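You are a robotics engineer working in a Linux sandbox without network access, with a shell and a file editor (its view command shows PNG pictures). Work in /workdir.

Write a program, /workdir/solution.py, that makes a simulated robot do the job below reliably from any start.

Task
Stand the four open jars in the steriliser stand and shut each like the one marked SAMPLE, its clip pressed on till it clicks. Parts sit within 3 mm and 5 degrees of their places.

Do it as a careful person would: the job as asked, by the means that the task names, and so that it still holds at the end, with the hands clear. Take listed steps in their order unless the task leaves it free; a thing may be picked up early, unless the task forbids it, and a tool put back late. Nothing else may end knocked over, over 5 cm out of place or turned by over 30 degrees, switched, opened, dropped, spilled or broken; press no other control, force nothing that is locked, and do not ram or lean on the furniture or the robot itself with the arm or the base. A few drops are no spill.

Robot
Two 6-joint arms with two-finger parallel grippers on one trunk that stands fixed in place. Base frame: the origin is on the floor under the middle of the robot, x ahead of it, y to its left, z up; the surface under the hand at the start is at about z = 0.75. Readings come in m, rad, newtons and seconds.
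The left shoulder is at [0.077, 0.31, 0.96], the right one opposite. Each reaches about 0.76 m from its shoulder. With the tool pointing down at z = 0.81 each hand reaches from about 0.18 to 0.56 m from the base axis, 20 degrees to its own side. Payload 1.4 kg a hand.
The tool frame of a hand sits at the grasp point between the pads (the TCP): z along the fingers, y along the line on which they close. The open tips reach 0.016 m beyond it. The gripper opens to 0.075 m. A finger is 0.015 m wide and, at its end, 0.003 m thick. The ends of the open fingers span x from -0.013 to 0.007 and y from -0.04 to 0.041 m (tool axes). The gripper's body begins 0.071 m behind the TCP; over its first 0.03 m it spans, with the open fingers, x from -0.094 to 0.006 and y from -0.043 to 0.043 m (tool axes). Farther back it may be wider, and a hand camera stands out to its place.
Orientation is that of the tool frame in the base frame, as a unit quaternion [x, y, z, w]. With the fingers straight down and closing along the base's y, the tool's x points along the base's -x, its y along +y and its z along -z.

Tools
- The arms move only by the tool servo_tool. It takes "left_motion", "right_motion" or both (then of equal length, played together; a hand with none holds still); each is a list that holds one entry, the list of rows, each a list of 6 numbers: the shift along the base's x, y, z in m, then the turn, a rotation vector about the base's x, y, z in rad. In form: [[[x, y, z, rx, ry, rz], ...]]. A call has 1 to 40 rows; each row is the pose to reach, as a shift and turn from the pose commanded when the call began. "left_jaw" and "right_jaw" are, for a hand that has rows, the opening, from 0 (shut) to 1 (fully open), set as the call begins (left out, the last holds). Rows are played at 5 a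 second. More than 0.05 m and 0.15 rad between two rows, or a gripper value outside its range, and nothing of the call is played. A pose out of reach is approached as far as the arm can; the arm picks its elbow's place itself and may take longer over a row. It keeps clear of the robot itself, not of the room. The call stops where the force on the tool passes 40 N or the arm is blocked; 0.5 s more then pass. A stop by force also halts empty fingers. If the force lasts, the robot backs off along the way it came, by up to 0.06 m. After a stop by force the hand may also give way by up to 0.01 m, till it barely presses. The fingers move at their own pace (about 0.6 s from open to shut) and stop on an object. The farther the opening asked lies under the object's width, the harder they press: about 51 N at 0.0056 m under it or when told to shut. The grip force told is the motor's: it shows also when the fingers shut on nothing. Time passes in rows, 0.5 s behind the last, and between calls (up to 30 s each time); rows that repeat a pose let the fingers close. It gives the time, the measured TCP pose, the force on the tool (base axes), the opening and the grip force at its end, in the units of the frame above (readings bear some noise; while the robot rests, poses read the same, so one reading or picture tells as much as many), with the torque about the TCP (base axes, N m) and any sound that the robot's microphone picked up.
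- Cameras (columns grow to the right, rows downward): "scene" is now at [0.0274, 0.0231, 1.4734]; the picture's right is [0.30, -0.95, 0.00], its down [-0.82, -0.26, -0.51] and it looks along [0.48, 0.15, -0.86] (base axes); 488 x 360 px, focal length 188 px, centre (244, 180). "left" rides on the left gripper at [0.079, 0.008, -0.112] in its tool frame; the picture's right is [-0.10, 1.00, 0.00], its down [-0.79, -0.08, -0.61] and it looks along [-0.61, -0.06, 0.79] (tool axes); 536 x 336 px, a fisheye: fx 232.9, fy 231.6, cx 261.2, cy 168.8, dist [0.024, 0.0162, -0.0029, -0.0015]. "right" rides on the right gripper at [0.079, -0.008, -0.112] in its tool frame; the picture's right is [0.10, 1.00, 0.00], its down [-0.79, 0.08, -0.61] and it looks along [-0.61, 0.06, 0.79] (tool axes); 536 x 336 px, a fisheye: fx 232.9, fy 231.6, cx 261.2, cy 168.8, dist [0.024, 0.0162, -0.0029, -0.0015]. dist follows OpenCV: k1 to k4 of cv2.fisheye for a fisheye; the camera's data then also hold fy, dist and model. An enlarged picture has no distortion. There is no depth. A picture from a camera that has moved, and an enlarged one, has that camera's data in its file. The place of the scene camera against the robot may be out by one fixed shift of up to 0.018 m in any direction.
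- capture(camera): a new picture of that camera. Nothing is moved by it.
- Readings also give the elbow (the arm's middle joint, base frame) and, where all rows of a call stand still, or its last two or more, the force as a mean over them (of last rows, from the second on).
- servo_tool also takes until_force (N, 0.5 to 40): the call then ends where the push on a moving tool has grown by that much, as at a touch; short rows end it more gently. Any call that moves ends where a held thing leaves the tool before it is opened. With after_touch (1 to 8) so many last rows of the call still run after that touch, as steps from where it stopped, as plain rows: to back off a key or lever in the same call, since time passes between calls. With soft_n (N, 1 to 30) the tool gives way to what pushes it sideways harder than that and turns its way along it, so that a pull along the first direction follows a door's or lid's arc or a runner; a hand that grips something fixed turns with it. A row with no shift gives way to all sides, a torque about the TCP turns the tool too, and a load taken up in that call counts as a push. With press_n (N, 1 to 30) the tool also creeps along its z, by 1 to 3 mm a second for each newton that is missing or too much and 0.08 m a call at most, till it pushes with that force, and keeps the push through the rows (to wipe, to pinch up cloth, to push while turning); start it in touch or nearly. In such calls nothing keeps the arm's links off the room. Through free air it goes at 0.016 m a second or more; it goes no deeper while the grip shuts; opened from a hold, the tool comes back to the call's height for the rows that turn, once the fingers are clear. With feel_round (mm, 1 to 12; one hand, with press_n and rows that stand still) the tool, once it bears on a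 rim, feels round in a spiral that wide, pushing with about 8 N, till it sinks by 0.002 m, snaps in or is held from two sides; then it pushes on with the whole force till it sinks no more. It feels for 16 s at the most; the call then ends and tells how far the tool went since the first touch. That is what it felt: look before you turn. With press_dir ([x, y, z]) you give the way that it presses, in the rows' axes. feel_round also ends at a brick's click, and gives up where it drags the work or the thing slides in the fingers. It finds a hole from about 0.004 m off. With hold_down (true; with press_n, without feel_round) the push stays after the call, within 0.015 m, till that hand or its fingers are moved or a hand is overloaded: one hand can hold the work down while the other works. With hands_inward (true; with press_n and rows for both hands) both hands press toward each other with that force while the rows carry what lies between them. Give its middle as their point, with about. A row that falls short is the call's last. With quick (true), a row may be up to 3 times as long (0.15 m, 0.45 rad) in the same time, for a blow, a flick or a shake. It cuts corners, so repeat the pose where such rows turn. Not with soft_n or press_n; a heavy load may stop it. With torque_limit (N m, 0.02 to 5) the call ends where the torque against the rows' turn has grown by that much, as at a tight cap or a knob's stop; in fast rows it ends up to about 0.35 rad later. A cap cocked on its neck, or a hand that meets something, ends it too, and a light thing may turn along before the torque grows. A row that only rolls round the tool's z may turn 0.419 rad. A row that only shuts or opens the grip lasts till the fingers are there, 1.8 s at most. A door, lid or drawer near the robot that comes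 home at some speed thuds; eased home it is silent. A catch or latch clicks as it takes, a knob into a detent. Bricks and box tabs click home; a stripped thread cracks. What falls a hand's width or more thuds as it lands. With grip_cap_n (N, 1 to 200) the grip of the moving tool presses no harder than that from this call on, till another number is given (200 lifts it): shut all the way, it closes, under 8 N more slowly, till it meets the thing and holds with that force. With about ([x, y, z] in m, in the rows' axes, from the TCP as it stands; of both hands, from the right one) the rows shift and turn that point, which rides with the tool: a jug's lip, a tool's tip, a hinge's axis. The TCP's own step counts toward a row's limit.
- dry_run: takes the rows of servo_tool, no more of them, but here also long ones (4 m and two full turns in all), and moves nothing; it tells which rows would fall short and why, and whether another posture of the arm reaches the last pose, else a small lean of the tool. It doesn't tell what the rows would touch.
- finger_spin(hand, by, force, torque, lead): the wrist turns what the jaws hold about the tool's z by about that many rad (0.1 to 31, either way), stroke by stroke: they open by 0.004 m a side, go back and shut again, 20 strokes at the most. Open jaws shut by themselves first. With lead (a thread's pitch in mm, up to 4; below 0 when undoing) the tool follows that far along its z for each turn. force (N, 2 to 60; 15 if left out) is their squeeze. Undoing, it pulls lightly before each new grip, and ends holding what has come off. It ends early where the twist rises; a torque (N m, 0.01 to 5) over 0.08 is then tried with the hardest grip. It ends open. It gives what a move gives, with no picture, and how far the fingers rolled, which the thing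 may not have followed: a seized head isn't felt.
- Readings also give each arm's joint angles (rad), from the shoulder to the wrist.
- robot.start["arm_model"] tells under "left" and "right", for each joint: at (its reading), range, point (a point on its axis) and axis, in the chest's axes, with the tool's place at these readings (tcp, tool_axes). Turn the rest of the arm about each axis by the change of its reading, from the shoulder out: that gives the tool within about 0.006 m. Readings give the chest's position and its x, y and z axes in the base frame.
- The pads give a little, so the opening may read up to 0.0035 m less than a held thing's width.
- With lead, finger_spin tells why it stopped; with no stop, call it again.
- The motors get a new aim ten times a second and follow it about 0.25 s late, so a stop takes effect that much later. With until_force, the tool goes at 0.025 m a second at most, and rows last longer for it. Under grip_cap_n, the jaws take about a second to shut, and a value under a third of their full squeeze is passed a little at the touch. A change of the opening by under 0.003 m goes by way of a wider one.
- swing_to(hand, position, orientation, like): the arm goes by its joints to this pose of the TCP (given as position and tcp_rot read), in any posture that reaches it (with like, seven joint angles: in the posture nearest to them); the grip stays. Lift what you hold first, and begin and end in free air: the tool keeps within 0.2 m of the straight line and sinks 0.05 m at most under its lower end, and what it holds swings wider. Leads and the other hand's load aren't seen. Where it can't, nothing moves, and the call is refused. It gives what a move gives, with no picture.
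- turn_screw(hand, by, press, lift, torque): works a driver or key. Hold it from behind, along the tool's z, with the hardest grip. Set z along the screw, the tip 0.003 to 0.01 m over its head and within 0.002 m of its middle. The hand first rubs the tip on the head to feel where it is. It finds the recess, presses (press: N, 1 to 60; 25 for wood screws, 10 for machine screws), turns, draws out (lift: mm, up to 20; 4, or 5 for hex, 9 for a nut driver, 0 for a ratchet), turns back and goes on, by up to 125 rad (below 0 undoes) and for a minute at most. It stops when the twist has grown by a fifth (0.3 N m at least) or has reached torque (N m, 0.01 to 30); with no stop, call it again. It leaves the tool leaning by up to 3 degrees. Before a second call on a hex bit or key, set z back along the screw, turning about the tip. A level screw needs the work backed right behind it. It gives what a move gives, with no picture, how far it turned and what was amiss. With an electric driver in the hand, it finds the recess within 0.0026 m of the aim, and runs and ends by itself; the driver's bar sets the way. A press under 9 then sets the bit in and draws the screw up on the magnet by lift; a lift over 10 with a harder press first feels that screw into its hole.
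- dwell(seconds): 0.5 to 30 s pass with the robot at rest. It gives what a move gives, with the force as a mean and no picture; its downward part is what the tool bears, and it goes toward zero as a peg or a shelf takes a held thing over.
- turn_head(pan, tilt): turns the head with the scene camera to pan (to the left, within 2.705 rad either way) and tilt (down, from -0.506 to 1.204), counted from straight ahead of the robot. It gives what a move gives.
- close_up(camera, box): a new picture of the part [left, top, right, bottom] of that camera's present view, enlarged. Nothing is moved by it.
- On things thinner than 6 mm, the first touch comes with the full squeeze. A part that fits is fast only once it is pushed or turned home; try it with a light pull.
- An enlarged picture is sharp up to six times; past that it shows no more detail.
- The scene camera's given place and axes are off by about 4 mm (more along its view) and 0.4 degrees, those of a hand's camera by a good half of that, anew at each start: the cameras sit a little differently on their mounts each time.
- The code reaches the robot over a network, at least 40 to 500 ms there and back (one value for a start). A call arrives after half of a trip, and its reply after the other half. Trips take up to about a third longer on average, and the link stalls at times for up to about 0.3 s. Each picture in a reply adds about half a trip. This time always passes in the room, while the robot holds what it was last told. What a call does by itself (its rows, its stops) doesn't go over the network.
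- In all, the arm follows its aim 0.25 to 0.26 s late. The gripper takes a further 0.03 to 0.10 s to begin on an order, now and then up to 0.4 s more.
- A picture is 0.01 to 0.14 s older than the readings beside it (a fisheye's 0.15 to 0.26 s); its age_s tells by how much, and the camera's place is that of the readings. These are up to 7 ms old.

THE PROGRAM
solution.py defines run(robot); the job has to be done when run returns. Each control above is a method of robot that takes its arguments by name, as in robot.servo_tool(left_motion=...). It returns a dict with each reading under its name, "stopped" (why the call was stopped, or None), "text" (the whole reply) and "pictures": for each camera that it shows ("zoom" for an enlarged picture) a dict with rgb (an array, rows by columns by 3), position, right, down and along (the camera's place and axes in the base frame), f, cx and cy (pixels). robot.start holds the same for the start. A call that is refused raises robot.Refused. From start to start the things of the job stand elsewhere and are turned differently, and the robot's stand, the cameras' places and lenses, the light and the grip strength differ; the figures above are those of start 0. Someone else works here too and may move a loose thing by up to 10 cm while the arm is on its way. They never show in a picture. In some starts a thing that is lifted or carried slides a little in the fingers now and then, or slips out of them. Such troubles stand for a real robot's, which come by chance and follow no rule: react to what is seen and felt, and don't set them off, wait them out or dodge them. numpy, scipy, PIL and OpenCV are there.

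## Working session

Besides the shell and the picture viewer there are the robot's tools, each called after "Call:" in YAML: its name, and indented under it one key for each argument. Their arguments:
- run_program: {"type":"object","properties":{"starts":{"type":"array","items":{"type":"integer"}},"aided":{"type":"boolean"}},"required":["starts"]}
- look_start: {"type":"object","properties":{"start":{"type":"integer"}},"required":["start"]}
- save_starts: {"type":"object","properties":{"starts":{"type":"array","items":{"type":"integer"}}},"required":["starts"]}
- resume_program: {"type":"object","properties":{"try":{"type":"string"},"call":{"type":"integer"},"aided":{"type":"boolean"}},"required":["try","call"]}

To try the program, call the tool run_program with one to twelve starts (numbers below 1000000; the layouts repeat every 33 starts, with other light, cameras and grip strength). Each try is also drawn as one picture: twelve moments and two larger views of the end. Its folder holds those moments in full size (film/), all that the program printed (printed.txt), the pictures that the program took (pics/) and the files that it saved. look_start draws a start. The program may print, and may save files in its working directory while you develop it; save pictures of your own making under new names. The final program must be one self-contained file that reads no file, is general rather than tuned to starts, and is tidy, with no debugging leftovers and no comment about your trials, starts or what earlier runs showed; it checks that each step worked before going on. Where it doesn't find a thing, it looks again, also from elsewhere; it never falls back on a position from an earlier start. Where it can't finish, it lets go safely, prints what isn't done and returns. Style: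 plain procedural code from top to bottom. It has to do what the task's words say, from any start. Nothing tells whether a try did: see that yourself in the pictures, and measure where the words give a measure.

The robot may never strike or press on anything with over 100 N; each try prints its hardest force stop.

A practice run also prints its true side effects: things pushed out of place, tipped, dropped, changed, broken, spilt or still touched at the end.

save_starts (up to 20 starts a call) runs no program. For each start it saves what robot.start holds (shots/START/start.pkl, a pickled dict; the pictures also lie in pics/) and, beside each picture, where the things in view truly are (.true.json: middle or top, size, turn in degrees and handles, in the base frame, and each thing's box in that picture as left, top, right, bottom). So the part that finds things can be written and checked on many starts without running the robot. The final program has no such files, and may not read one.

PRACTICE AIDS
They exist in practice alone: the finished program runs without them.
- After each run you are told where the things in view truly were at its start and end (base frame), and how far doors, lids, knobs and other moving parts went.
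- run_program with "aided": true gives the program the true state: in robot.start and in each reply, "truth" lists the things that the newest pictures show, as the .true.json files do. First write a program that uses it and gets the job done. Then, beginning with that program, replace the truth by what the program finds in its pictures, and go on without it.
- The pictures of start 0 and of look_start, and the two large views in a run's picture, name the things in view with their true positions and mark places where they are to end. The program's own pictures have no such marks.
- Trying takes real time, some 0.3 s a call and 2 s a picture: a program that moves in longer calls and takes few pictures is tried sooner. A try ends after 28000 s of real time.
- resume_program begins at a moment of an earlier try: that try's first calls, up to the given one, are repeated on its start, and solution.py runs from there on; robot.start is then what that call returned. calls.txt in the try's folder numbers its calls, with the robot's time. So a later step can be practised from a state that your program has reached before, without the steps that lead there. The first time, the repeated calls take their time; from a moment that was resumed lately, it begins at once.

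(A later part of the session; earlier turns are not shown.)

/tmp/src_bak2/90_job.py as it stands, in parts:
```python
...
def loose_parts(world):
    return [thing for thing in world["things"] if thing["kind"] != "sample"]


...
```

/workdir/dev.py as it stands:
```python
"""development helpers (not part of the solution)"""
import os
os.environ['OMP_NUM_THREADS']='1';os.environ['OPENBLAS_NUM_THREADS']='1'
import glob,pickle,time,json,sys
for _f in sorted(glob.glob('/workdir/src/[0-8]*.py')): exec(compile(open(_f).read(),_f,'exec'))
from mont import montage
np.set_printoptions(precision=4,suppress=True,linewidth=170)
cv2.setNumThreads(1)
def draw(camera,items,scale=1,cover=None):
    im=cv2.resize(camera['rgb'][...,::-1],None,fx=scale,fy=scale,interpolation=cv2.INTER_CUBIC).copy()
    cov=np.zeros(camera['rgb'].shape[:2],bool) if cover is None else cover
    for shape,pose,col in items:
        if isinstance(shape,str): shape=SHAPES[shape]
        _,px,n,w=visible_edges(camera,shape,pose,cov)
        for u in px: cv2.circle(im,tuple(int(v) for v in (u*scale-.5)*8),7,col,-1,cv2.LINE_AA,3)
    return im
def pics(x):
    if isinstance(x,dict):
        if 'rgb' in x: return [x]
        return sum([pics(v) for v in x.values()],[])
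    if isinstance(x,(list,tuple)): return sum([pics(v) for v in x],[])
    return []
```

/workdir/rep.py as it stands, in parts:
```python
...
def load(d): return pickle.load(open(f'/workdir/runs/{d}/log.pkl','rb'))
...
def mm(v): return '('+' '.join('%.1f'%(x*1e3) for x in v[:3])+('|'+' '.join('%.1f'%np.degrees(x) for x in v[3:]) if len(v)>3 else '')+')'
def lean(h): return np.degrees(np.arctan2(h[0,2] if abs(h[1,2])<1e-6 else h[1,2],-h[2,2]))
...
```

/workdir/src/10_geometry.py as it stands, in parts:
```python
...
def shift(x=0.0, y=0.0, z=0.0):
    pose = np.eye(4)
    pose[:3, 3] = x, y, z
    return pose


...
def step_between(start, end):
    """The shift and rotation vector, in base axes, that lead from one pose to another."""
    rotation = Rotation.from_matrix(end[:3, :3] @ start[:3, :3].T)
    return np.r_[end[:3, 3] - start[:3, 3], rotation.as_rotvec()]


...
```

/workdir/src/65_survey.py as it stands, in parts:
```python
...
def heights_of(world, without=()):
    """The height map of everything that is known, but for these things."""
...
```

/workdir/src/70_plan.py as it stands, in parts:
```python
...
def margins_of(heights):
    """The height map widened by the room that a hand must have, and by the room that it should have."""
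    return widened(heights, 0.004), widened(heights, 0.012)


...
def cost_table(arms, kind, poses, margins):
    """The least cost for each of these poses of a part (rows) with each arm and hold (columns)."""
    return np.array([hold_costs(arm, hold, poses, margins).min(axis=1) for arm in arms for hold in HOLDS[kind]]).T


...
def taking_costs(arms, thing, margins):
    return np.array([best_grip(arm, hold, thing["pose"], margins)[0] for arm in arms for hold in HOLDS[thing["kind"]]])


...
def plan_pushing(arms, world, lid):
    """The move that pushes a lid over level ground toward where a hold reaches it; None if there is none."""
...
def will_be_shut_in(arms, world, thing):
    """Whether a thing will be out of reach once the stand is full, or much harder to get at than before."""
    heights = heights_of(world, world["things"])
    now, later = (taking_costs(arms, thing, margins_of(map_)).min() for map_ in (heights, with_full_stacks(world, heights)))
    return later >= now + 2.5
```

```bash
cd /workdir && cat rep.py | head -70; ls runs* 2>/dev/null | tail -15; ls
```

```text
"""rep.py RUN [from_move to_move] : what a logged try did"""
from dev import *
import zlib
def load(d): return pickle.load(open(f'/workdir/runs/{d}/log.pkl','rb'))
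def cam_of(L,n,tag='pic'):
    e=[e for e in L if e['tag']==tag and e['n']==n][0];return dict(e['cam'],rgb=cv2.imdecode(e['png'],1)[...,::-1].copy())
def cover_of(f,c): return np.zeros(c['rgb'].shape[:2],bool) if f['cover'] is None else np.unpackbits(np.frombuffer(zlib.decompress(f['cover']),np.uint8))[:c['rgb'].shape[0]*c['rgb'].shape[1]].reshape(c['rgb'].shape[:2]).astype(bool)
def mm(v): return '('+' '.join('%.1f'%(x*1e3) for x in v[:3])+('|'+' '.join('%.1f'%np.degrees(x) for x in v[3:]) if len(v)>3 else '')+')'
def lean(h): return np.degrees(np.arctan2(h[0,2] if abs(h[1,2])<1e-6 else h[1,2],-h[2,2]))
def show(d,ns,out='pics/m.png',cols=4,scale=.75,plain=False):
    L=load(d);ims=[]
    for n in ns:
        c=cam_of(L,n);im=c['rgb'][...,::-1].copy()
        for f,col in zip([] if plain else [e for e in L if e['tag']=='fit' and e['pic']==n],((255,255,0),(0,255,0),(255,0,255),(0,255,255))):
            im=draw(dict(c,rgb=im[...,::-1],pose=f.get('campose',c['pose'])),[(f['kind'] or f['shape'],f['pose'],col)],cover=cover_of(f,c))
        ims.append(im[::-1,::-1].copy())
    montage(ims,out,cols,scale,[str(n) for n in ns])
def report(d,a=0,b=99,plays=False):
    L=load(d);k=-1;line='';quiet=False;last=None
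    for e in L:
        t=e['tag']
        if t=='move': k+=1
        if not a<=max(k,0)<=b: continue
        if t=='move': print('\n#%d n%d t%d %s %s %d° %s->%s %s cost %.1f cpu %.0f'%(k,e['n'],e['t'],e['kind'],e['arm'],lean(e['hold']),(e['pose'][:3,3]*1e3).round(),(e['goal'][:3,3]*1e3).round(),'SEAT' if e['final'] else 'rest',e['cost'],e['cpu']))
        elif t=='in' and e['f']=='search': quiet=True
        elif t=='out' and e['f']=='search': quiet=False
        elif t=='fit' and e['by']!='sight_stand' and not quiet and (e['pic'],e['by'])!=last: last=e['pic'],e['by'];print('  fit%d %s %s %.2f %s'%(e['pic'],e['by'],e['kind'],e['support'],mm(step_between(e['guess'],e['pose']))))
        elif t=='creep': tg=e['target'];line='  creep '+mm(e['start'][:3])
        elif t=='play' and e['by']=='creep': line+=' '+mm(step_between(e['tip'],tg)[:3])
        elif t=='play' and (plays or e['by']=='press_home'): print('  play',e['n'],e['by'],e['rows'],mm(e['tip'][:3,3]),(e['lag']*1e3).round(),'w%.1f'%(e['opening']*1e3),e['load'])
        elif t=='crept': print(line,'rot',np.degrees(e['miss'][3:]).round(1))
        elif t=='call' and (e['stopped'] or e['snd']): print('  !!',e['n'],e['stopped'],e['snd'])
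        elif t=='out': print('  ',e['f'],e['r'])
        elif t=='took': print('  took',e['ok'],'%.1f'%(e['opening']*1e3))
        elif t=='put': print('  put',e['ok'],mm(e['pose'][:3,3]),mm(e['off']) if 'off' in e else '')
        elif t=='holes': print('  holes',e['pic'],e['step'] if e['step'] is None else mm(e['step']))
def brief(d):
    L=load(d);out=[];k=-1
    for e in L:
        t=e['tag']
        if t=='move': k+=1;out.append('%d %s%s%d%s'%(k,e['kind'][0].upper(),e['arm'][0],round(lean(e['hold'])),'' if e['final'] else '~'))
        elif t=='call' and (e['stopped'] or (e['snd'] and e['snd']!=['heard: snap'])):
            w='[%d %s %s]'%(e['n'],(e['stopped'] or '')[:70],' '.join(e['snd']))
            if out: out[-1]+=w
            else: out.append(w)
        elif out and t=='out' and (e['f'] in('square_up','search','anchor','push') or e['f']=='lower' and not e['r']): out[-1]+=' '+{'square_up':'SQ','search':'SEARCH','anchor':'ANCH','lower':'re','push':'PUSH'}[e['f']]
        elif t=='took' and not e['ok']: out[-1]+=' NOTAKE'
        elif t=='put': out[-1]+=(' %.1f'%(np.linalg.norm(e['off'][:2])*1e3) if np.linalg.norm(e['off'])<.02 else '')+('' if e['ok'] else ' NOPUT')
    arms,world=pickle.loads([e for e in L if e['tag']=='state'][-1]['state'])
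    print(d,'t%d'%L[-1]['t'],[len(s) for s in world['stacks']],'loose',[t['kind'] for t in world['things'] if t['kind']!='sample'],'|','|'.join(o for o in out if len(sys.argv)>3 or any(w in o for w in('NO','[','re re','SQ SQ','SEARCH','ANCH'))or '.' in o and float(o.split()[-1])>2.2)[:700],'moves',k+1)
if sys.argv[1:2]==['b']:
    for d in sorted(glob.glob('/workdir/runs/%s*'%sys.argv[2])):
        try: brief(os.path.basename(d))
        except Exception as x: print(d,repr(x))
elif __name__=='__main__': report(sys.argv[1],*map(int,sys.argv[2:]))
026_start89
026_start92
026_start98
027_start100
027_start101
027_start103
027_start107
027_start110
027_start111
027_start112
027_start113
027_start122
027_start125
027_start131
027_start99
build.sh
data.py
dev.py
exp
k0.py
lint.py
lst.py
mkresume.py
mont.py
ortho.py
ov.py
pics
plan.py
rep.py
runs
sh.py
shots
solution.py
src
start0
t1.py
t10.py
t11.py
t12.py
t13.py
t14.py
t15.py
t16.py
t17.py
t18.py
t19.py
t2.py
t20.py
t21.py
t22.py
t23.py
t24.py
t25.py
t26.py
t27.py
t28.py
t29.py
t2b.py
t3.py
t30.py
t31.py
t32.py
t33.py
t34.py
t35.py
t36.py
t37.py
t38.py
t39.py
t4.py
t40.py
t41.py
t42.py
t43.py
t44.py
t45.py
t46.py
t47.py
t48.py
t49.py
t4b.py
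t5.py
t50.py
t51.py
t52.py
t53.py
t54.py
t6.py
```

```bash
cd /workdir && python3 rep.py b 027 | cut -c1-700
```

```text
027_start100 t1475 [4, 4, 2, 4] loose ['clip', 'lid'] | 11 Ll30 NOTAKE moves 19
027_start101 t1794 [4, 4, 1, 4] loose ['clip', 'lid'] | 8 Rl15 NOTAKE|9 Rl15 NOTAKE SEARCH|15 Cr42 1.4 SEARCH moves 16
027_start103 t2076 [4, 4, 4, 4] loose [] | 0 Ll10~ NOTAKE|1 Ll15~ NOTAKE|3 Ll5~ NOTAKE|4 Ll5~ NOTAKE|5 Lr38~ NOTAKE|6 Lr5~ NOTAKE|7 Lr5~ NOTAKE|24 Cl-40~ NOPUT moves 26
027_start107 t1484 [4, 4, 4, 4] loose [] |  moves 16
027_start110 t1794 [4, 4, 4, 4] loose [] |  moves 20
027_start111 t1553 [4, 4, 2, 4] loose ['clip', 'lid'] | 1 Cl90~ NOTAKE|15 Cl30 NOTAKE moves 18
027_start112 t1876 [4, 4, 4, 4] loose [] | 12 Cr48[646 stopped in row 4 (right hand): the arm was blocked; the commanded pose ] re re[676 stopped in row 4 (right hand): the arm was blocked; the commanded pose ] re[694 stopped in row 4 (right hand): the arm was blocked; the commanded pose ] re[712 stopped in row 4 (right hand): the arm was blocked; the commanded pose ] re NOPUT|14 Cr54 3.3|17 Cl20 re 2.5 moves 18
027_start113 t1975 [4, 4, 4, 4] loose [] | 0 Cr-48~ NOTAKE|1 Cr-48~ NOTAKE|2 Cr50~ NOTAKE|6 Ll44~[243 stopped in row 9 (left hand): the held thing left the tool; the comman ] NOTAKE moves 24
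027_start122 t2334 [4, 4, 4, 4] loose [] | 8 Rl0 re re 1.9|14 Cl20 NOTAKE|18 Cr110~ NOTAKE|19 Cr130~ NOPUT|20 Cl-110~ NOTAKE|21 Cl-110~ NOTAKE|22 Cl90~ NOTAKE|24 Cl-40~ NOTAKE|25 Cl-40~ NOTAKE|27 Cr15 re re 0.8 moves 28
027_start125 t2454 [4, 4, 1, 4] loose ['clip', 'lid'] | 0 Cr90~ NOPUT|5 Rl30[303 stopped in row 15 (left hand): the held thing left the tool; the comma heard: thud] NOPUT SEARCH|15 Cr40 0.8 SEARCH moves 16
027_start131 t1730 [4, 4, 4, 4] loose [] | 1 Jl5 NOTAKE moves 19
027_start99 t2034 [4, 4, 4, 4] loose [] | 8 Rl20 NOTAKE|9 Rl20 NOTAKE|17 Cl10 re NOPUT|21 Cr-40~[958 stopped in row 1 (right hand): the force on the tool passed its limit  ]|22 Cl0 NOTAKE moves 24
```

```bash
cd /workdir && ls runs/027_start100 | head; python3 rep.py 027_start100 | grep -E '^#|took|put' | cut -c1-150 | head -70; python3 rep.py 027_start100 11 11
```

```text
calls.txt
film
film.png
log.pkl
pics
printed.txt
solution.py
#0 n88 t152 jar left 52° [686.  53. 750.]->[351. -93. 762.] rest cost 5.6 cpu 8
  took True 56.9
  put True (351.0 -95.6 766.1) (-103.6 -103.5 1.1)
#1 n124 t240 lid right 14° [684. -34. 751.]->[675.   0. 751.] rest cost 37.0 cpu 7
#2 n147 t291 lid right 17° [683.  -2. 752.]->[683.  33. 752.] rest cost 33.4 cpu 6
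#3 n169 t338 jar left 29° [533. 326. 762.]->[551.   7. 765.] SEAT cost 1.9 cpu 7
  took True 56.9
  put True (551.7 7.6 765.3) (0.7 0.4 0.3)
#4 n215 t423 jar left 20° [381. 265. 762.]->[551. 103. 765.] SEAT cost 1.0 cpu 0
  took True 56.7
  put True (551.7 103.4 765.4) (0.4 0.1 0.4)
#5 n255 t491 jar left 14° [312.  52. 762.]->[455.   8. 765.] SEAT cost 0.5 cpu 0
  took True 56.7
  put True (455.3 7.9 765.3) (0.3 0.4 0.3)
#6 n295 t560 jar left 10° [351. -96. 766.]->[455. 104. 765.] SEAT cost 0.2 cpu 0
  took True 56.7
  put True (455.9 104.2 765.6) (0.5 0.6 0.6)
#7 n343 t645 ring left 29° [595. 421. 776.]->[552.   8. 830.] SEAT cost 2.0 cpu 0
  took True 4.4
  put True (552.8 7.3 829.3) (1.8 0.1 -0.2)
#8 n384 t714 ring left 20° [521. 422. 776.]->[552. 103. 830.] SEAT cost 1.0 cpu 0
  took True 4.4
  put True (551.5 103.3 829.1) (0.1 0.1 -0.4)
#9 n431 t793 ring left 14° [372. 422. 776.]->[455.   8. 830.] SEAT cost 0.5 cpu 0
  took True 4.4
  put True (455.1 7.5 829.7) (0.1 -0.1 0.2)
#10 n470 t858 ring left 5° [447. 422. 776.]->[456. 104. 830.] SEAT cost 0.1 cpu 0
  took True 5.7
  put True (456.5 103.5 829.5) (1.1 -0.1 0.0)
#11 n507 t918 lid left 29° [ 361. -210.  762.]->[552.   7. 832.] SEAT cost 2.3 cpu 0
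  took False 74.9
#12 n528 t956 lid left 29° [ 353. -142.  762.]->[552.   7. 832.] SEAT cost 2.5 cpu 0
  took True 56.9
  put True (552.6 7.1 832.8) (1.5 -0.2 0.3)
#13 n566 t1023 lid left 25° [312. 142. 763.]->[551. 103. 832.] SEAT cost 1.4 cpu 0
  took True 56.7
  put True (550.4 104.2 832.6) (-1.0 0.9 0.1)
#14 n606 t1092 lid right 20° [ 392. -300.  762.]->[455.   8. 832.] SEAT cost 0.9 cpu 0
  took True 56.4
  put True (455.7 6.7 832.9) (0.6 -0.9 0.4)
#15 n639 t1146 clip right 40° [ 556. -203.  762.]->[552.   7. 819.] SEAT cost 3.7 cpu 2
  took True 16.6
  put True (552.1 6.5 818.3) (1.0 -0.7 -0.4)
#16 n680 t1217 clip right 5° [ 460. -143.  763.]->[351. -33. 762.] rest cost 6.8 cpu 20
  took True 14.8
  put True (351.1 -33.2 765.8) (-103.9 -41.1 -52.9)
#17 n714 t1293 clip left 25° [351. -33. 766.]->[550. 104. 819.] SEAT cost 2.2 cpu 2
  took True 16.9
  put True (550.7 103.5 818.8) (-0.7 0.2 0.1)
#18 n749 t1354 clip right 20° [ 468. -219.  764.]->[455.   7. 819.] SEAT cost 2.1 cpu 2
  took True 16.9
  put True (453.9 7.7 819.2) (-1.3 0.0 0.5)

#11 n507 t918 lid left 29° [ 361. -210.  762.]->[552.   7. 832.] SEAT cost 2.3 cpu 0
  fit512 refit lid 0.71 (-0.5 -1.9 4.8|-0.4 0.2 -0.2)
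  fit518 refit lid 0.08 (0.8 0.4 0.6|-0.9 -1.3 -0.1)
  took False 74.9
```

```bash
cd /workdir && cat dev.py | head -40; cat t40.py; cat t47.py; cat mkresume.py; python3 rep.py 027_start100 0 2
```

```text
"""development helpers (not part of the solution)"""
import os
os.environ['OMP_NUM_THREADS']='1';os.environ['OPENBLAS_NUM_THREADS']='1'
import glob,pickle,time,json,sys
for _f in sorted(glob.glob('/workdir/src/[0-8]*.py')): exec(compile(open(_f).read(),_f,'exec'))
from mont import montage
np.set_printoptions(precision=4,suppress=True,linewidth=170)
cv2.setNumThreads(1)
def draw(camera,items,scale=1,cover=None):
    im=cv2.resize(camera['rgb'][...,::-1],None,fx=scale,fy=scale,interpolation=cv2.INTER_CUBIC).copy()
    cov=np.zeros(camera['rgb'].shape[:2],bool) if cover is None else cover
    for shape,pose,col in items:
        if isinstance(shape,str): shape=SHAPES[shape]
        _,px,n,w=visible_edges(camera,shape,pose,cov)
        for u in px: cv2.circle(im,tuple(int(v) for v in (u*scale-.5)*8),7,col,-1,cv2.LINE_AA,3)
    return im
def pics(x):
    if isinstance(x,dict):
        if 'rgb' in x: return [x]
        return sum([pics(v) for v in x.values()],[])
    if isinstance(x,(list,tuple)): return sum([pics(v) for v in x],[])
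    return []
# why a layout fails
from t21 import *
for s in map(int,sys.argv[1:]):
    arms,w=mk(s);w0=copy.deepcopy(w)
    for n in range(40):
        m=next_move(arms,w)
        if m is None: break
        th=m['thing'];th['pose']=m['goal']
        if m['stack'] is not None: forget(w,th);m['stack'].append(th)
    pickle.dump((arms,w),open(f'pics/e{s}.pkl','wb'))
    for t in w['things']:
        if t['kind']=='sample': continue
        c=[taking_costs(arms,t,margins_of(h)).min() for h in (heights_of(w,[t]),heights_of(w0,w0['things']),ground_of(w))]
        print(s,nm(t),'z',t['pose'][:3,2].round(2),'y',t['pose'][:3,1].round(2),'take end/start/bare',np.round(c,1),'dist',[round(np.linalg.norm(landmark(t)[:2]-a['base'][:2]-a['origin'][:2]),3) for a in arms])
    for cup,st in enumerate(w['stacks']):
        if len(st)<4:
            kind=list(SEATS)[len(st)];c=cost_table(arms,kind,seat_poses(w,cup,kind),margins_of(heights_of(w,st)));c[:,[not h['seats'] for a in arms for h in HOLDS[kind]]]=np.inf;print('  cup',cup,kind,'seat %.1f'%c.min())
# per hold: take cost and best put-down cost: t47.py layout name
from t21 import *
s=int(sys.argv[1]);arms,w=mk(s)
for t in w['things']:
    if nm(t) in sys.argv[2:]:
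        h=heights_of(w,[t]);tk=taking_costs(arms,t,margins_of(h));rests=resting_poses(w,t,h)
        tb=cost_table(arms,t['kind'],rests,margins_of(with_full_stacks(w,h)));H=HOLDS[t['kind']]
        print(nm(t),len(rests))
        for i in np.argsort(tk)[:14]:
            if np.isfinite(tk[i]):
                a,k=divmod(i,len(H));print('  ',lab({'arm':arms[a],'hold':H[k]}),'take %.1f put %.1f n%d'%(tk[i],tb[:,i].min(),np.isfinite(tb[:,i]).sum()))
"""mkresume.py RUN K : exp/state.py holds the state before move K"""
from rep import *
import base64
e=[e for e in load(sys.argv[1]) if e['tag']=='state'][int(sys.argv[2])]
open('/workdir/exp/state.py','w').write('STATE=%r\n'%base64.b64encode(zlib.compress(e['state']))+'''def resumed(robot):
    arms,world=pickle.loads(zlib.decompress(base64.b64decode(STATE)))
    for a in arms: a['both']=arms
    return arms,world
LIMIT['moves']=%d
def main(robot): work(robot,*resumed(robot))
'''%int(sys.argv[3]));print('call',e['n'])
  fit20 mount_by_fingertips None 0.92 (-2.0 1.5 3.5|0.0 0.0 0.0)
   calibrate True
  fit55 mount_by_fingertips None 0.88 (-2.0 -0.5 2.7|0.0 0.0 0.0)
   calibrate True

#0 n88 t152 jar left 52° [686.  53. 750.]->[351. -93. 762.] rest cost 5.6 cpu 8
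  fit93 refit jar 0.56 (2.3 1.3 -0.3|0.3 -1.7 1.2)
  creep (2.9 0.7 -34.2) (0.8 -1.0 -7.7) (-3.2 1.2 -6.2) (-1.8 0.6 -0.3) rot [ 0.2 -0.6 -0. ]
  took True 56.9
  fit104 held_part jar 0.60 (0.3 0.3 0.2|-0.1 -0.6 0.2)
  creep (1.9 -2.7 -30.6) (2.1 -2.7 -6.8) (0.7 0.2 -0.5) rot [0.7 0.2 0.2]
  creep (0.7 0.2 -4.5) (-1.6 2.1 -4.4) (-1.3 2.3 -4.2) rot [1.2 0.6 0.2]
   lower True
  fit114 refit jar 0.61 (0.3 -2.6 4.1|-0.7 -0.2 0.7)
  put True (351.0 -95.6 766.1) (-103.6 -103.5 1.1)

#1 n124 t240 lid right 14° [684. -34. 751.]->[675.   0. 751.] rest cost 37.0 cpu 7
  fit129 refit lid 0.65 (2.6 0.2 -2.3|-1.2 1.4 0.2)
  creep (2.7 0.4 -34.5) (-0.3 0.1 -9.1) (-0.2 0.6 -3.2) (-0.9 0.2 -2.9) (-0.1 0.3 -0.2) rot [-0.3  1.9  1. ]
  fit137 refit lid 0.65 (5.1 -2.3 2.0|0.3 0.0 0.4)
   push True

#2 n147 t291 lid right 17° [683.  -2. 752.]->[683.  33. 752.] rest cost 33.4 cpu 6
  fit152 refit lid 0.64 (-2.0 -0.4 -3.3|-0.3 -0.1 0.2)
  creep (-1.4 -0.1 -35.7) (-0.4 0.2 -9.4) (-1.6 -0.3 -3.2) (-0.5 0.1 1.0) rot [ 0.4 -0.4 -0.5]
  fit159 refit lid 0.64 (5.6 -3.8 2.3|0.3 -0.1 0.2)
   push True
```

View /workdir/runs/027_start100/film.png

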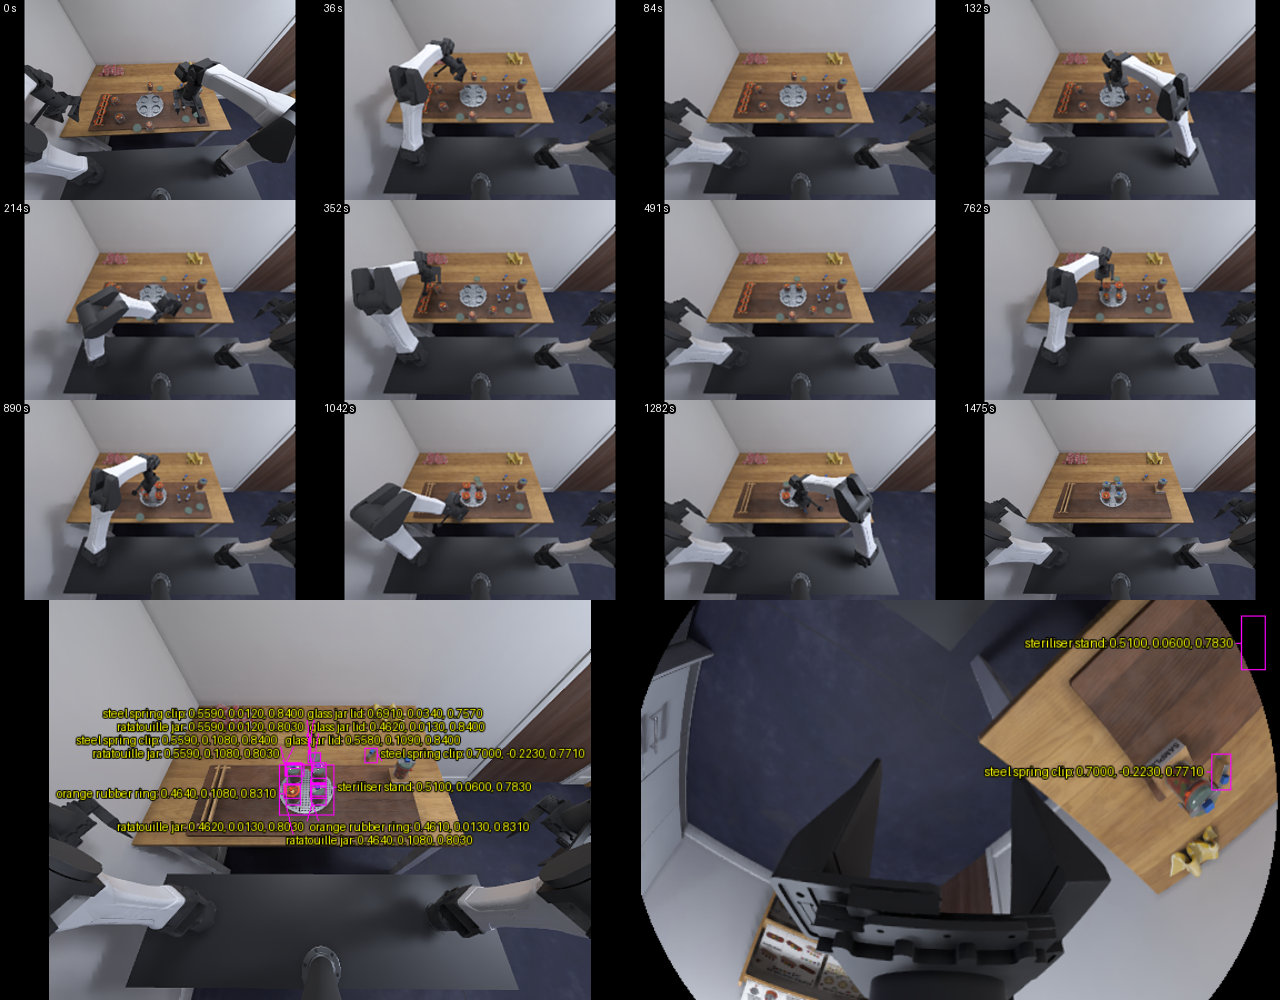

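```bash
cd /workdir && cat t48.py; cat > t55.py <<'E'
from rep import *
exec(open('src/90_job.py').read())
def state(d,k):
    arms,w=pickle.loads([e for e in load(d) if e['tag']=='state'][k]['state'])
    for a in arms: a['both']=arms
    return arms,w
if __name__=='__main__':
    arms,w=state(sys.argv[1],int(sys.argv[2]))
    print(w['stand'][:3,3],np.degrees(np.arctan2(w['stand'][1,0],w['stand'][0,0])),w['board'][:3,3],[a['origin'] for a in arms],[a['offsets'] for a in arms])
    for t in loose_parts(w):
        if t['pose'][0,3]>.62:
            print(t['kind'],t['pose'][:3,3],t['pose'][:3,2],will_be_shut_in(arms,w,t),taking_costs(arms,t,margins_of(heights_of(w,[t]))).min())
            if t['kind']=='lid':
                mg=margins_of(heights_of(w,[t]))
                xs=np.arange(.63,.72,.01);ys=np.arange(-.12,.2,.01)
                for x in xs[::-1]:
                    P=np.array([shift(x,y,t['pose'][2,3]) for y in ys[::-1]])
                    c=cost_table(arms,'lid',P,mg).min(axis=1)
                    print('%.2f'%x,' '.join('%2.0f'%v if np.isfinite(v) else ' .' for v in c))
                print('    ',' '.join('%2d'%abs(round(y*100)) for y in ys[::-1]))
                print(plan_pushing(arms,w,t) is not None)
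E
python3 t55.py 027_start100 3; python3 t55.py 027_start111 0
```

```text
# take costs against the margin: t48.py layout name
from t21 import *
s=int(sys.argv[1]);arms,w=mk(s)
for t in w['things']:
    if nm(t) in sys.argv[2:]:
      for m in (.004,.002,0):
        h=heights_of(w,w['things']);tk=taking_costs(arms,t,(widened(h,m),widened(h,.012)));H=HOLDS[t['kind']]
        print(nm(t),m,[(lab({'arm':arms[i//len(H)],'hold':H[i%len(H)]}),round(float(tk[i]),1)) for i in np.argsort(tk)[:5] if np.isfinite(tk[i])])
[0.5031 0.0554 0.765 ] -0.20577838442510837 [0.472 0.056 0.762] [array([-0.0077, -0.0033,  0.0012]), array([-0.0295, -0.0037,  0.0015])] [array([ 0.0017,  0.0029,  0.0023, -0.0002, -0.0143, -0.0409]), array([-0.0039,  0.0017,  0.0019, -0.0814, -0.0124,  0.0077])]
clip [ 0.6919 -0.2294  0.7506] [-0.0185  0.0049  0.9998] False 6.71527900899958
lid [0.6866 0.029  0.7524] [-0.0041 -0.0062  1.    ] True inf
0.71  3  3  3  3  5  5  5  5  6  6 10  .  .  .  .  .  .  .  .  .  .  .  .  .  .  .  .  .  .  .  .  .
0.70  2  2  2  3  3  3  4  4  5  5  6  .  .  .  .  .  .  .  .  .  .  .  .  .  .  .  .  .  . 10  9  9
0.69  2  2  2  2  3  3  3  4  5  6  6  .  .  .  .  .  .  .  .  .  .  .  .  .  .  . 10  7  6  6  7  6
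0.68  1  1  1  2  2  2  2  4  5  5  .  .  .  .  .  .  .  .  .  .  .  .  . 10  9  7  6  5  5  5  5  5
0.67  1  1  1  3  4  4  4  4  4  5  5 10  . 12  .  .  .  .  .  .  .  .  7  6  6  5  5  5  5  4  5  4
0.66  3  3  3  4  4  4  5  4  8  8  9  .  . 10  9  .  .  .  .  .  .  .  .  .  5  5  4  4  5  4  8  .
0.65  3  3  3  3  3  .  .  .  .  .  .  .  .  .  .  .  .  .  .  .  .  .  .  .  .  .  .  .  4  4  .  .
0.64  .  .  .  .  .  .  .  .  .  .  .  .  .  .  .  .  .  .  .  .  .  .  .  .  .  .  .  .  .  .  .  .
0.63  .  .  .  .  .  .  .  .  .  .  .  .  .  .  .  .  .  .  .  .  .  .  .  .  .  .  .  .  .  .  .  .
     19 18 17 16 15 14 13 12 11 10  9  8  7  6  5  4  3  2  1  0  1  2  3  4  5  6  7  8  9 10 11 12
False
[0.5568 0.1555 0.765 ] 0.042469704406581654 [0.524 0.156 0.762] [array([ 0.0053, -0.0068, -0.0004]), array([-0.0153, -0.0069,  0.    ])] [array([-0.0091,  0.0004,  0.0045,  0.0399,  0.0291, -0.0067]), array([-0.007 ,  0.0035,  0.0013, -0.0427,  0.0033, -0.0246])]
clip [0.7073 0.1388 0.7576] [0.0909 0.098  0.991 ] True 7.819189150257317
clip [0.7377 0.0369 0.7506] [-0.0151 -0.0082  0.9999] True 7.7236150557865155
ring [0.6473 0.5218 0.776 ] [-0.0174 -0.0199  0.9997] False 1.4791828216558363
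lid [ 0.733  -0.1607  0.7506] [-0.0206 -0.0018  0.9998] True inf
0.71  .  .  .  .  .  .  .  .  .  .  .  .  .  .  .  .  .  .  .  .  .  .  .  .  .  .  .  .  .  .  .  .
0.70  .  .  .  .  .  .  .  .  .  .  .  .  .  .  .  .  .  .  .  .  .  .  .  .  .  .  .  .  .  .  .  .
0.69  .  .  .  .  .  .  .  .  .  .  .  .  .  .  .  .  .  .  .  .  .  .  .  .  .  .  .  .  .  .  .  .
0.68  .  .  .  .  .  .  .  .  .  .  .  .  .  .  .  .  .  .  .  .  .  .  .  .  .  .  .  .  .  .  .  .
0.67  .  .  .  .  .  .  .  .  .  .  .  .  .  .  .  .  .  .  .  .  .  .  .  .  .  .  .  .  .  .  .  .
0.66  .  .  .  .  .  .  .  .  .  .  .  .  .  .  .  .  .  .  .  .  .  .  .  .  .  .  .  .  .  .  .  .
0.65  .  .  .  .  .  .  .  .  .  .  .  .  .  .  .  .  .  .  .  .  .  .  .  .  .  .  .  .  .  .  .  .
0.64  .  .  .  .  .  .  .  .  .  .  .  .  .  .  .  .  .  .  .  .  .  .  .  .  .  .  .  .  .  .  .  .
0.63  .  .  .  .  .  .  .  .  .  .  .  .  .  .  .  .  .  .  .  .  .  .  .  .  .  .  .  .  .  .  .  .
     19 18 17 16 15 14 13 12 11 10  9  8  7  6  5  4  3  2  1  0  1  2  3  4  5  6  7  8  9 10 11 12
False
jar [0.7226 0.2893 0.7512] [0.0049 0.0024 1.    ] False 3.096473394236966
```

```bash
cd /workdir && python3 rep.py 027_start112 12 14 | cut -c1-170; cat t42.py
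```

```text
#12 n610 t1180 clip right 48° [ 631. -203.  761.]->[619. -35. 819.] SEAT cost 6.5 cpu 1
  fit615 refit clip 0.64 (2.6 -6.0 -7.1|-6.5 3.4 -6.2)
  fit621 refit clip 0.65 (-1.2 0.2 0.6|-0.6 0.6 -1.5)
  creep (-1.4 0.8 -33.0) (-0.8 -0.8 -12.2) (0.3 0.4 -1.2) rot [ 0.3  0.6 -0.7]
  took True 16.8
  holes 631 (-0.4 1.3 1.0|0.3 -0.2 0.0)
  fit631 held_part clip 0.69 (1.6 3.1 0.5|2.9 -1.6 0.2)
  fit631 stack_foot None 0.40 (0.7 -0.8 0.2|0.0 0.0 0.0)
  holes 637 (0.5 0.2 -0.4|0.2 -0.2 -0.0)
  fit637 held_part clip 0.67 (-0.1 0.0 -0.2|0.1 0.0 -0.2)
  fit637 stack_foot None 0.43 (-0.1 -0.6 0.2|0.0 0.0 0.0)
  creep (0.7 0.7 -17.6) (-0.6 -0.6 -3.7) (-0.1 -0.3 1.7) rot [-0.5  0.8  1.5]
  creep (-0.1 -0.3 -26.8) (0.6 0.5 -8.0) (0.3 0.0 -1.2) rot [0.3 0.  0.9]
  creep (0.3 0.0 -5.2) (-0.4 0.1 -1.8) (-0.6 -0.2 -1.6) rot [0.3 0.2 0.8]
  play 644 press_home 4 (621.1 -36.0 816.0) [  6.  66.  41.  62. -41.   8.] w16.8 -4
  play 645 press_home 4 (622.9 -31.8 813.5) [  5.  93.  60. 146. -74.  19.] w16.8 -7
  !! 646 stopped in row 4 (right hand): the arm was blocked; the commanded pose is now the measured one []
  play 646 press_home 4 (626.5 -23.4 818.8) [0. 0. 0. 0. 0. 0.] w16.8 -10
   lower False
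  holes 654 (0.6 0.4 0.1|0.3 -0.2 -0.1)
  fit654 held_part clip 0.73 (-0.6 -0.6 0.8|0.3 0.2 -0.0)
  fit654 stack_foot None 0.42 (-1.6 1.7 0.5|0.0 0.0 0.0)
  creep (0.7 1.8 -17.6) (0.4 -0.2 -0.7) rot [-0.4  0.7  1.2]
  creep (0.4 -0.2 -29.2) (-0.2 0.1 -8.5) (1.1 0.7 1.7) (-1.8 -1.7 -1.1) rot [0.4 0.7 0.6]
  creep (-1.8 -1.7 -5.1) (-2.2 -1.3 -4.2) (-1.9 -1.4 -2.0) rot [0.5 0.5 0.7]
   lower False
  holes 667 (0.1 0.2 0.2|0.2 -0.2 -0.0)
  fit667 held_part clip 0.73 (-0.2 -0.3 -0.3|-0.3 0.6 -0.0)
  fit667 stack_foot None 0.46 (0.0 -1.3 0.1|0.0 0.0 0.0)
  creep (0.0 -0.1 -16.8) (-1.5 0.1 -1.6) (-1.2 -0.4 -2.0) rot [-0.2  0.7  0.6]
  creep (-1.2 -0.4 -30.5) (0.1 0.4 -8.2) (0.0 -0.4 -0.8) rot [ 0.8 -0.4 -0.1]
  creep (0.0 -0.4 -4.8) (-0.8 -0.0 -3.1) (-0.5 -0.4 -0.8) rot [ 0.9 -0.3 -0.2]
  play 674 press_home 4 (618.4 -36.5 816.2) [  7.  70.  42.  48. -38.  15.] w16.8 -4
  play 675 press_home 4 (619.0 -35.1 814.2) [  6.  97.  69. 112. -67.  16.] w16.8 -7
  !! 676 stopped in row 4 (right hand): the arm was blocked; the commanded pose is now the measured one []
  play 676 press_home 4 (622.1 -29.7 818.4) [0. 0. 0. 0. 0. 0.] w16.8 -10
   lower False
  holes 684 (0.0 0.5 0.3|0.2 -0.2 0.0)
  fit684 held_part clip 0.72 (-0.1 -0.4 0.5|0.1 -0.7 0.2)
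  fit684 stack_foot None 0.46 (1.1 1.3 0.3|0.0 0.0 0.0)
  creep (2.8 2.6 -13.6) (0.7 0.4 -1.6) (0.5 0.1 -0.8) rot [-0.3  1.9  1.7]
  creep (0.5 0.1 -29.3) (-0.3 1.0 -7.8) (1.0 -0.0 -1.1) (0.5 0.4 -1.7) rot [0.2 0.7 1.7]
  creep (0.5 0.4 -5.7) (-2.1 -0.7 -2.7) (-1.8 -1.0 -2.1) rot [0.1 1.2 1.6]
  play 692 press_home 4 (620.5 -34.4 816.5) [  6.  67.  39.  55. -35.  17.] w16.8 -4
  play 693 press_home 4 (620.1 -33.7 814.8) [  6. 102.  57. 125. -63.  18.] w16.8 -7
  !! 694 stopped in row 4 (right hand): the arm was blocked; the commanded pose is now the measured one []
  play 694 press_home 4 (623.7 -28.3 819.5) [0. 0. 0. 0. 0. 0.] w16.8 -10
   lower False
  holes 702 (0.4 0.2 -0.2|0.2 -0.3 0.1)
  fit702 held_part clip 0.73 (-0.3 0.2 -0.0|1.0 0.3 -0.0)
  fit702 stack_foot None 0.43 (-0.8 0.1 0.3|0.0 0.0 0.0)
  creep (-1.7 0.8 -19.1) (-0.2 0.6 -0.9) rot [-1.7  0.5  0.5]
  creep (-0.2 0.6 -29.4) (1.0 0.3 -6.9) (0.3 1.2 -0.7) (-1.8 -1.6 -2.5) (-1.4 -1.5 -1.7) rot [0.2 0.6 0.3]
  creep (-1.4 -1.5 -5.7) (-1.3 -1.0 -3.6) (-1.5 -1.5 -2.5) rot [0.3 0.5 0.3]
  play 710 press_home 4 (619.7 -33.2 816.8) [  5.  66.  42.  54. -35.  16.] w16.8 -4
  play 711 press_home 4 (619.5 -33.0 814.7) [  6.  99.  66. 111. -61.  19.] w16.8 -7
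  !! 712 stopped in row 4 (right hand): the arm was blocked; the commanded pose is now the measured one []
  play 712 press_home 4 (622.8 -28.9 818.6) [0. 0. 0. 0. 0. 0.] w16.8 -10
   lower False
  fit720 held_part clip 0.78 (0.1 0.1 0.8|-0.7 0.2 0.0)
  creep (-1.8 -1.2 -34.6) (-1.8 -0.7 -9.6) (-0.7 0.4 -0.4) rot [ 0.5 -0.4  0.1]
  creep (-0.7 0.4 -4.4) (-0.7 0.1 -4.3) (-0.9 -0.1 -4.4) rot [ 0.8 -0.4 -0.3]
   lower True
  fit728 refit clip 0.78 (0.4 -2.5 1.9|-1.1 0.9 1.6)
  put False (330.0 -276.7 771.9) (-183.4 -253.4 -46.8)

#13 n738 t1426 clip left 48° [ 545. -156.  763.]->[619. -35. 819.] SEAT cost 5.7 cpu 1
  fit743 refit clip 0.67 (0.9 -1.8 2.1|-0.3 -1.2 0.6)
  creep (1.6 -0.9 -27.4) (1.5 -1.6 -6.8) (-1.1 1.2 -3.5) (-1.8 1.8 -3.8) (-1.7 0.9 -2.1) (-1.6 1.1 -0.9) (-1.8 1.6 -2.4) rot [ 0.4 -0.4  0.4]
  took True 16.8
  holes 757 None
  fit757 held_part clip 0.73 (1.9 -0.7 1.3|-0.0 -1.6 -0.1)
  fit757 stack_foot None 0.42 (-0.6 2.5 -0.9|0.0 0.0 0.0)
  creep (-2.6 2.5 -20.2) (-1.2 0.3 -6.0) (-1.0 1.2 -5.3) (-0.3 1.0 -3.9) (0.2 -0.1 2.8) rot [1.2 1.7 0.3]
  creep (0.2 -0.1 -25.7) (-0.1 0.3 -11.9) (0.1 1.0 -0.1) rot [0.7 0.7 0.4]
  creep (0.1 1.0 -4.1) (-2.0 1.6 -5.3) (-1.6 1.9 -2.8) rot [0.9 1.  0.4]
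   lower False
  holes 772 None
  fit772 held_part clip 0.74 (-0.1 -0.2 0.1|-0.2 0.1 0.3)
  fit772 stack_foot None 0.42 (0.4 -0.3 -0.9|0.0 0.0 0.0)
  creep (-0.3 -0.3 -19.5) (0.8 0.2 -1.7) rot [0.7 1.4 0.1]
  creep (0.8 0.2 -30.2) (-3.4 2.9 -16.6) (-0.7 0.9 0.9) rot [0.5 0.1 0.1]
  creep (-0.7 0.9 -3.1) (-0.7 1.1 -3.0) (-0.8 1.4 -2.6) rot [0.5 0.1 0.1]
  !! 778 None ['heard: snap']
  play 778 press_home 4 (618.8 -34.6 815.3) [  8.  69.  51.  60. -15.  11.] w16.8 -4
   lower True
  holes 783 None
  fit783 stack_foot None 0.40 (0.5 -1.3 1.8|0.0 0.0 0.0)
  put True (619.5 -33.7 820.5) (-0.0 0.7 1.8)

#14 n792 t1532 clip right 54° [ 429. -339.  762.]->[624.  62. 819.] SEAT cost 6.8 cpu 1
  fit797 refit clip 0.65 (0.5 -1.4 -1.7|0.2 0.4 0.0)
  creep (1.6 -3.2 -37.3) (1.1 0.1 -6.6) (0.6 -1.0 -0.8) rot [0.2 0.4 0.3]
  took True 16.8
  holes 807 None
  fit807 held_part clip 0.84 (-3.3 -0.6 -0.7|-1.2 5.8 0.3)
  fit807 stack_foot None 0.43 (-0.5 -0.7 3.0|0.0 0.0 0.0)
  holes 813 None
  fit813 held_part clip 0.80 (0.0 -0.0 -0.1|-0.1 0.1 0.1)
  fit813 stack_foot None 0.44 (-0.0 -0.0 3.0|0.0 0.0 0.0)
  creep (-0.2 0.2 -19.3) (1.1 1.4 3.4) rot [-0.1  0.3 -0.6]
  creep (1.1 1.4 -25.1) (-1.0 -0.5 -9.9) (-0.9 -0.8 -1.9) (-0.4 0.4 -1.0) rot [ 0.5  0.3 -0. ]
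  creep (-0.4 0.4 -5.0) (-1.6 -0.3 -3.7) (-1.5 -0.6 -2.3) rot [0.5 0.6 0.1]
  !! 820 None ['heard: snap']
  play 820 press_home 4 (623.3 62.0 818.7) [ 5. 70. 53. 59. -2. 18.] w16.8 -4
   lower True
  holes 825 None
  fit825 stack_foot None 0.42 (2.6 -2.3 5.0|0.0 0.0 0.0)
  put True (626.1 59.4 823.7) (2.6 -2.0 5.0)
"""t42 RUN [nmin nmax [name]]: when did things truly move"""
from rep import *
L=load(sys.argv[1]);lo,hi=(int(sys.argv[2]),int(sys.argv[3])) if len(sys.argv)>2 else (0,9999)
nm=sys.argv[4] if len(sys.argv)>4 else ''
last={};k=-1
for e in L:
    if e['tag']=='move':
        k+=1
        if lo<=e['n']<=hi: print('#',k,e['n'],e['kind'],e['arm'])
    if e['tag']=='truth':
        for t in e['truth']:
            key=t['name'];p=np.array(t['centre']);y=t['yaw']
            c=[q for q in last.get(key,[]) if np.linalg.norm(q[0]-p)<.0012 and abs((q[1]-y+180)%360-180)<2 and q[2]==t['tilt']]
            if not c:
                if key in last and lo<=e['n']<=hi and e['n']>12 and nm in key: print('  ',e['n'],key.split()[-1],p,y,t['tilt'])
                last.setdefault(key,[]).append((p,y,t['tilt']))
```

```bash
cd /workdir && cat > t56.py <<'E'
from rep import *
n=0
for d in sorted(sum([glob.glob('runs/%s*'%p) for p in sys.argv[1:]],[])):
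    d=os.path.basename(d)
    try: L=load(d)
    except: continue
    prev=None
    for i,e in enumerate(L):
        if e['tag']=='move': mv=e
        if e['tag']=='crept': cr=e
        if e['tag']=='creep': tg=e['target']
        if e['tag']=='play':
            if e['by']=='press_home' and prev['by']!='press_home':
                ok=any(q['tag']=='call' and q['n']==e['n'] and q['snd'] for q in L[i-3:i+1])
                st=step_between(tg,e['tip']);loc=np.r_[st[:3]@tg[:3,:3],st[3:]@tg[:3,:3]];s0=-cr['miss'];l0=np.r_[s0[:3]@tg[:3,:3],s0[3:]@tg[:3,:3]]
                n+=1
                if not ok or n%6==0: print(d,e['n'],mv['arm'][0],round(lean(mv['hold'])),'ok' if ok else 'NO',mm(l0),mm(loc),(e['lag']*1e3).round(),e['joints'].round(1))
            prev=e
print(n)
E
python3 t56.py 025 026 027
```

```text
026_start66 878 l 40 NO (-1.4 -0.5 2.0|2.6 -1.1 2.2) (-0.6 -0.8 1.2|2.6 -0.9 2.4) [ 4. 37. 30. 24. 33. 10.] [ 0.1  0.2  2.4 -0.  -1.  -0.6]
026_start66 897 l 40 NO (-2.4 -0.7 2.1|2.0 -0.3 1.4) (-2.2 -0.4 1.3|2.0 -0.1 1.4) [ 6. 37. 31. 25. 31. 12.] [ 0.1  0.2  2.4 -0.1 -1.  -0.6]
026_start66 921 l 40 NO (-0.5 -0.7 0.5|1.3 -0.9 1.9) (-0.7 -1.0 -0.4|1.5 -0.7 2.1) [ 6. 39. 35. -0. 10. 12.] [-0.   0.3  2.   0.5 -0.6 -0.8]
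026_start66 1092 r 58 NO (-1.1 -0.3 0.7|-0.4 -0.7 0.5) (-1.1 2.2 -2.3|-0.3 -1.1 0.8) [  4.  66.  43.  95. -18.  16.] [ 1.   0.7  1.6 -0.3 -0.2 -0.1]
026_start66 1304 l 58 NO (-0.6 -1.6 0.8|-1.8 0.3 1.8) (-1.4 -1.4 -0.4|-1.8 0.1 1.9) [ 6. 39. 30. 64.  6. 14.] [ 0.   0.1  2.6 -0.4 -0.7 -0.4]
026_start66 1335 l 58 NO (2.1 -1.1 2.0|-1.6 -0.6 1.0) (1.5 -2.2 0.3|-1.8 -0.8 0.9) [ 7. 34. 32. 60. 11. 13.] [ 0.   0.1  2.6 -0.5 -0.7 -0.4]
026_start66 1353 l 58 NO (1.5 -0.5 1.5|-1.5 -0.1 1.6) (0.7 -1.3 -0.2|-1.5 -0.3 1.5) [ 7. 35. 30. 64.  7. 13.] [ 0.   0.1  2.6 -0.5 -0.7 -0.4]
026_start66 1370 l 58 NO (-0.5 -1.0 0.6|-1.5 0.1 1.6) (-0.8 -1.4 -0.9|-1.4 0.0 1.6) [ 9. 35. 31. 63.  3. 12.] [ 0.   0.1  2.6 -0.4 -0.7 -0.4]
026_start70 613 r 25 ok (1.6 0.1 1.9|-0.2 -1.8 0.5) (0.5 0.8 -0.5|-0.3 -1.5 0.7) [  4.  63.  41.  16. -19.  17.] [ 0.6  0.9  1.   0.8 -0.  -0.1]
026_start70 1060 r 58 NO (-2.6 0.1 1.9|0.6 0.7 0.2) (-1.3 -1.2 -0.9|0.7 0.7 0.4) [  4.  58.  42.  87. -18.  16.] [ 0.9  0.5  2.  -0.5 -0.1 -0.1]
026_start70 1076 r 58 NO (-2.5 -0.7 1.9|0.3 0.8 -0.3) (-1.4 -0.9 -1.0|0.5 1.3 -0.3) [  5.  57.  32. 105. -16.  15.] [ 0.9  0.5  2.1 -0.6 -0.1 -0.1]
026_start70 1091 r 58 NO (-2.5 -0.2 1.5|0.5 0.6 -0.3) (-1.6 -1.2 -1.1|0.6 0.9 -0.2) [  4.  57.  39.  92. -17.  15.] [ 0.9  0.5  2.1 -0.5 -0.1 -0.1]
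026_start70 1190 r 64 ok (-1.5 -0.6 2.7|0.9 0.3 0.0) (0.1 -2.1 -0.1|1.0 0.4 0.1) [ 2. 60. 37. 88. -5. 18.] [ 1.   0.6  2.  -0.4 -0.4 -0.2]
026_start72 866 r 5 ok (0.4 -0.1 1.8|-0.4 0.2 0.5) (-0.1 0.1 0.6|-0.4 0.3 0.5) [  8.  50.  31. -30. -17.  15.] [0.7 0.7 1.4 1.  0.  0. ]
026_start76 740 r 40 NO (1.2 -0.8 1.1|0.0 0.3 0.5) (2.2 -0.3 -2.0|-0.4 -0.1 0.7) [  4.  64.  38.  77. -44.  11.] [ 0.6  0.8  1.5 -0.1  0.7  0.3]
026_start76 760 r 40 NO (1.0 -0.6 1.9|-0.2 0.6 0.7) (1.5 -0.4 -1.2|-0.8 0.4 0.9) [  4.  65.  39.  72. -40.   7.] [ 0.6  0.8  1.5 -0.1  0.6  0.4]
026_start76 776 r 40 NO (0.5 0.2 1.1|0.1 0.8 0.7) (0.8 0.6 -1.6|-0.4 0.6 1.0) [  5.  64.  42.  72. -41.   6.] [ 0.6  0.7  1.6 -0.1  0.6  0.4]
026_start76 793 r 40 NO (0.3 -0.4 0.9|-0.8 0.5 -1.2) (0.0 1.0 -1.9|-0.8 0.6 -1.1) [  6.  63.  46.  68. -41.  14.] [ 0.6  0.7  1.6 -0.2  0.5  0.3]
026_start77 812 l 5 ok (1.1 -0.6 1.1|0.3 -0.4 0.5) (2.3 -0.6 -0.3|0.3 -0.7 0.5) [  8.  57.  34. -33. -12.  16.] [-0.4  0.8  1.2  1.1  0.   0.4]
026_start89 681 r 15 ok (0.2 0.3 1.7|-0.5 -0.1 -0.1) (-0.9 0.9 -0.7|-0.6 0.2 0.0) [  8.  56.  35.  -8. -20.  10.] [0.7 0.9 1.  1.  0.  0.1]
026_start98 760 l 30 ok (0.7 -0.3 2.0|-0.5 0.5 0.3) (-0.6 -0.2 0.2|-0.6 0.7 0.3) [  5.  55.  35.  22. -16.  15.] [-0.4  0.4  1.8  0.4 -0.  -0.1]
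026_start98 890 r 42 NO (2.7 0.6 1.7|-0.5 -0.6 -0.7) (3.5 -0.3 -0.5|-1.2 -1.3 -0.6) [  7.  52.  38.  95. -24.   5.] [ 0.9  0.5  2.1 -0.5  0.2  0. ]
027_start100 735 l 25 ok (-0.4 0.6 2.0|-0.5 -1.5 0.5) (0.2 0.6 -0.5|-0.5 -1.7 0.5) [  7.  65.  31.  16. -26.   8.] [-0.4  0.9  1.   0.9  0.3  0.7]
027_start103 852 l 15 ok (-0.1 0.5 2.2|0.1 0.6 1.3) (1.6 1.0 0.0|0.3 0.3 1.4) [  6.  58.  32. -13. -18.  13.] [-0.4  0.9  1.   1.  -0.1 -0.3]
027_start110 640 l 25 ok (-0.1 0.2 2.3|0.8 0.4 2.8) (1.8 0.1 0.1|1.1 0.2 3.0) [ 5. 61. 36.  1. -8. 13.] [-0.3  0.9  0.9  0.9 -0.3 -0.6]
027_start112 644 r 48 NO (-0.4 0.4 1.6|0.3 -0.2 -0.8) (-0.8 1.0 -1.9|0.9 -0.2 -0.6) [  6.  66.  41.  62. -41.   8.] [0.3 0.9 1.3 0.  0.7 0.5]
027_start112 674 r 48 NO (-0.6 0.2 0.8|0.1 -0.9 0.2) (0.4 0.5 -1.6|0.2 -1.1 0.1) [  7.  70.  42.  48. -38.  15.] [0.3 0.9 1.3 0.1 0.7 0.5]
027_start112 692 r 48 NO (-1.8 1.1 2.1|1.0 0.5 -1.6) (-0.7 0.9 -1.5|1.0 0.2 -1.7) [  6.  67.  39.  55. -35.  17.] [ 0.3  0.9  1.4 -0.   0.6  0.4]
027_start112 710 r 48 NO (-2.0 0.6 2.5|0.5 0.0 -0.3) (-1.7 0.5 -1.2|0.6 -0.3 -0.4) [  5.  66.  42.  54. -35.  16.] [0.3 0.9 1.3 0.1 0.6 0.5]
027_start112 953 l 20 ok (0.1 -0.3 1.6|-0.5 -0.7 0.0) (-1.0 -0.8 -0.9|-0.8 -0.4 -0.0) [  8.  64.  37.  11. -15.  13.] [-0.5  0.8  1.1  0.8  0.  -0. ]
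027_start122 845 r 5 ok (1.0 0.5 1.2|-0.9 -2.9 0.5) (-0.7 1.1 0.0|-0.9 -2.5 0.6) [  8.  51.  33. -31. -19.  14.] [ 0.8  0.7  1.3  1.   0.  -0. ]
027_start131 744 l 40 ok (-1.0 0.5 1.7|0.2 -0.1 -0.1) (0.0 0.4 -0.1|0.4 -0.4 0.1) [  5.  39.  41.  35. -17.  12.] [-0.5  0.   2.4  0.   0.   0. ]
027_start99 751 l 10 NO (1.2 -0.4 1.5|-1.3 -1.9 0.2) (1.0 -0.1 0.3|-1.3 -1.7 0.3) [  9.  55.  34. -23. -16.  14.] [-0.2  0.8  1.1  1.1  0.1  0.4]
027_start99 1009 l 15 ok (0.3 -0.2 1.1|-0.6 0.8 0.3) (-0.7 -0.1 -0.0|-0.7 1.0 0.3) [  7.  46.  32. -15. -20.  16.] [-0.2  0.4  1.8  0.7 -0.   0. ]
96
```

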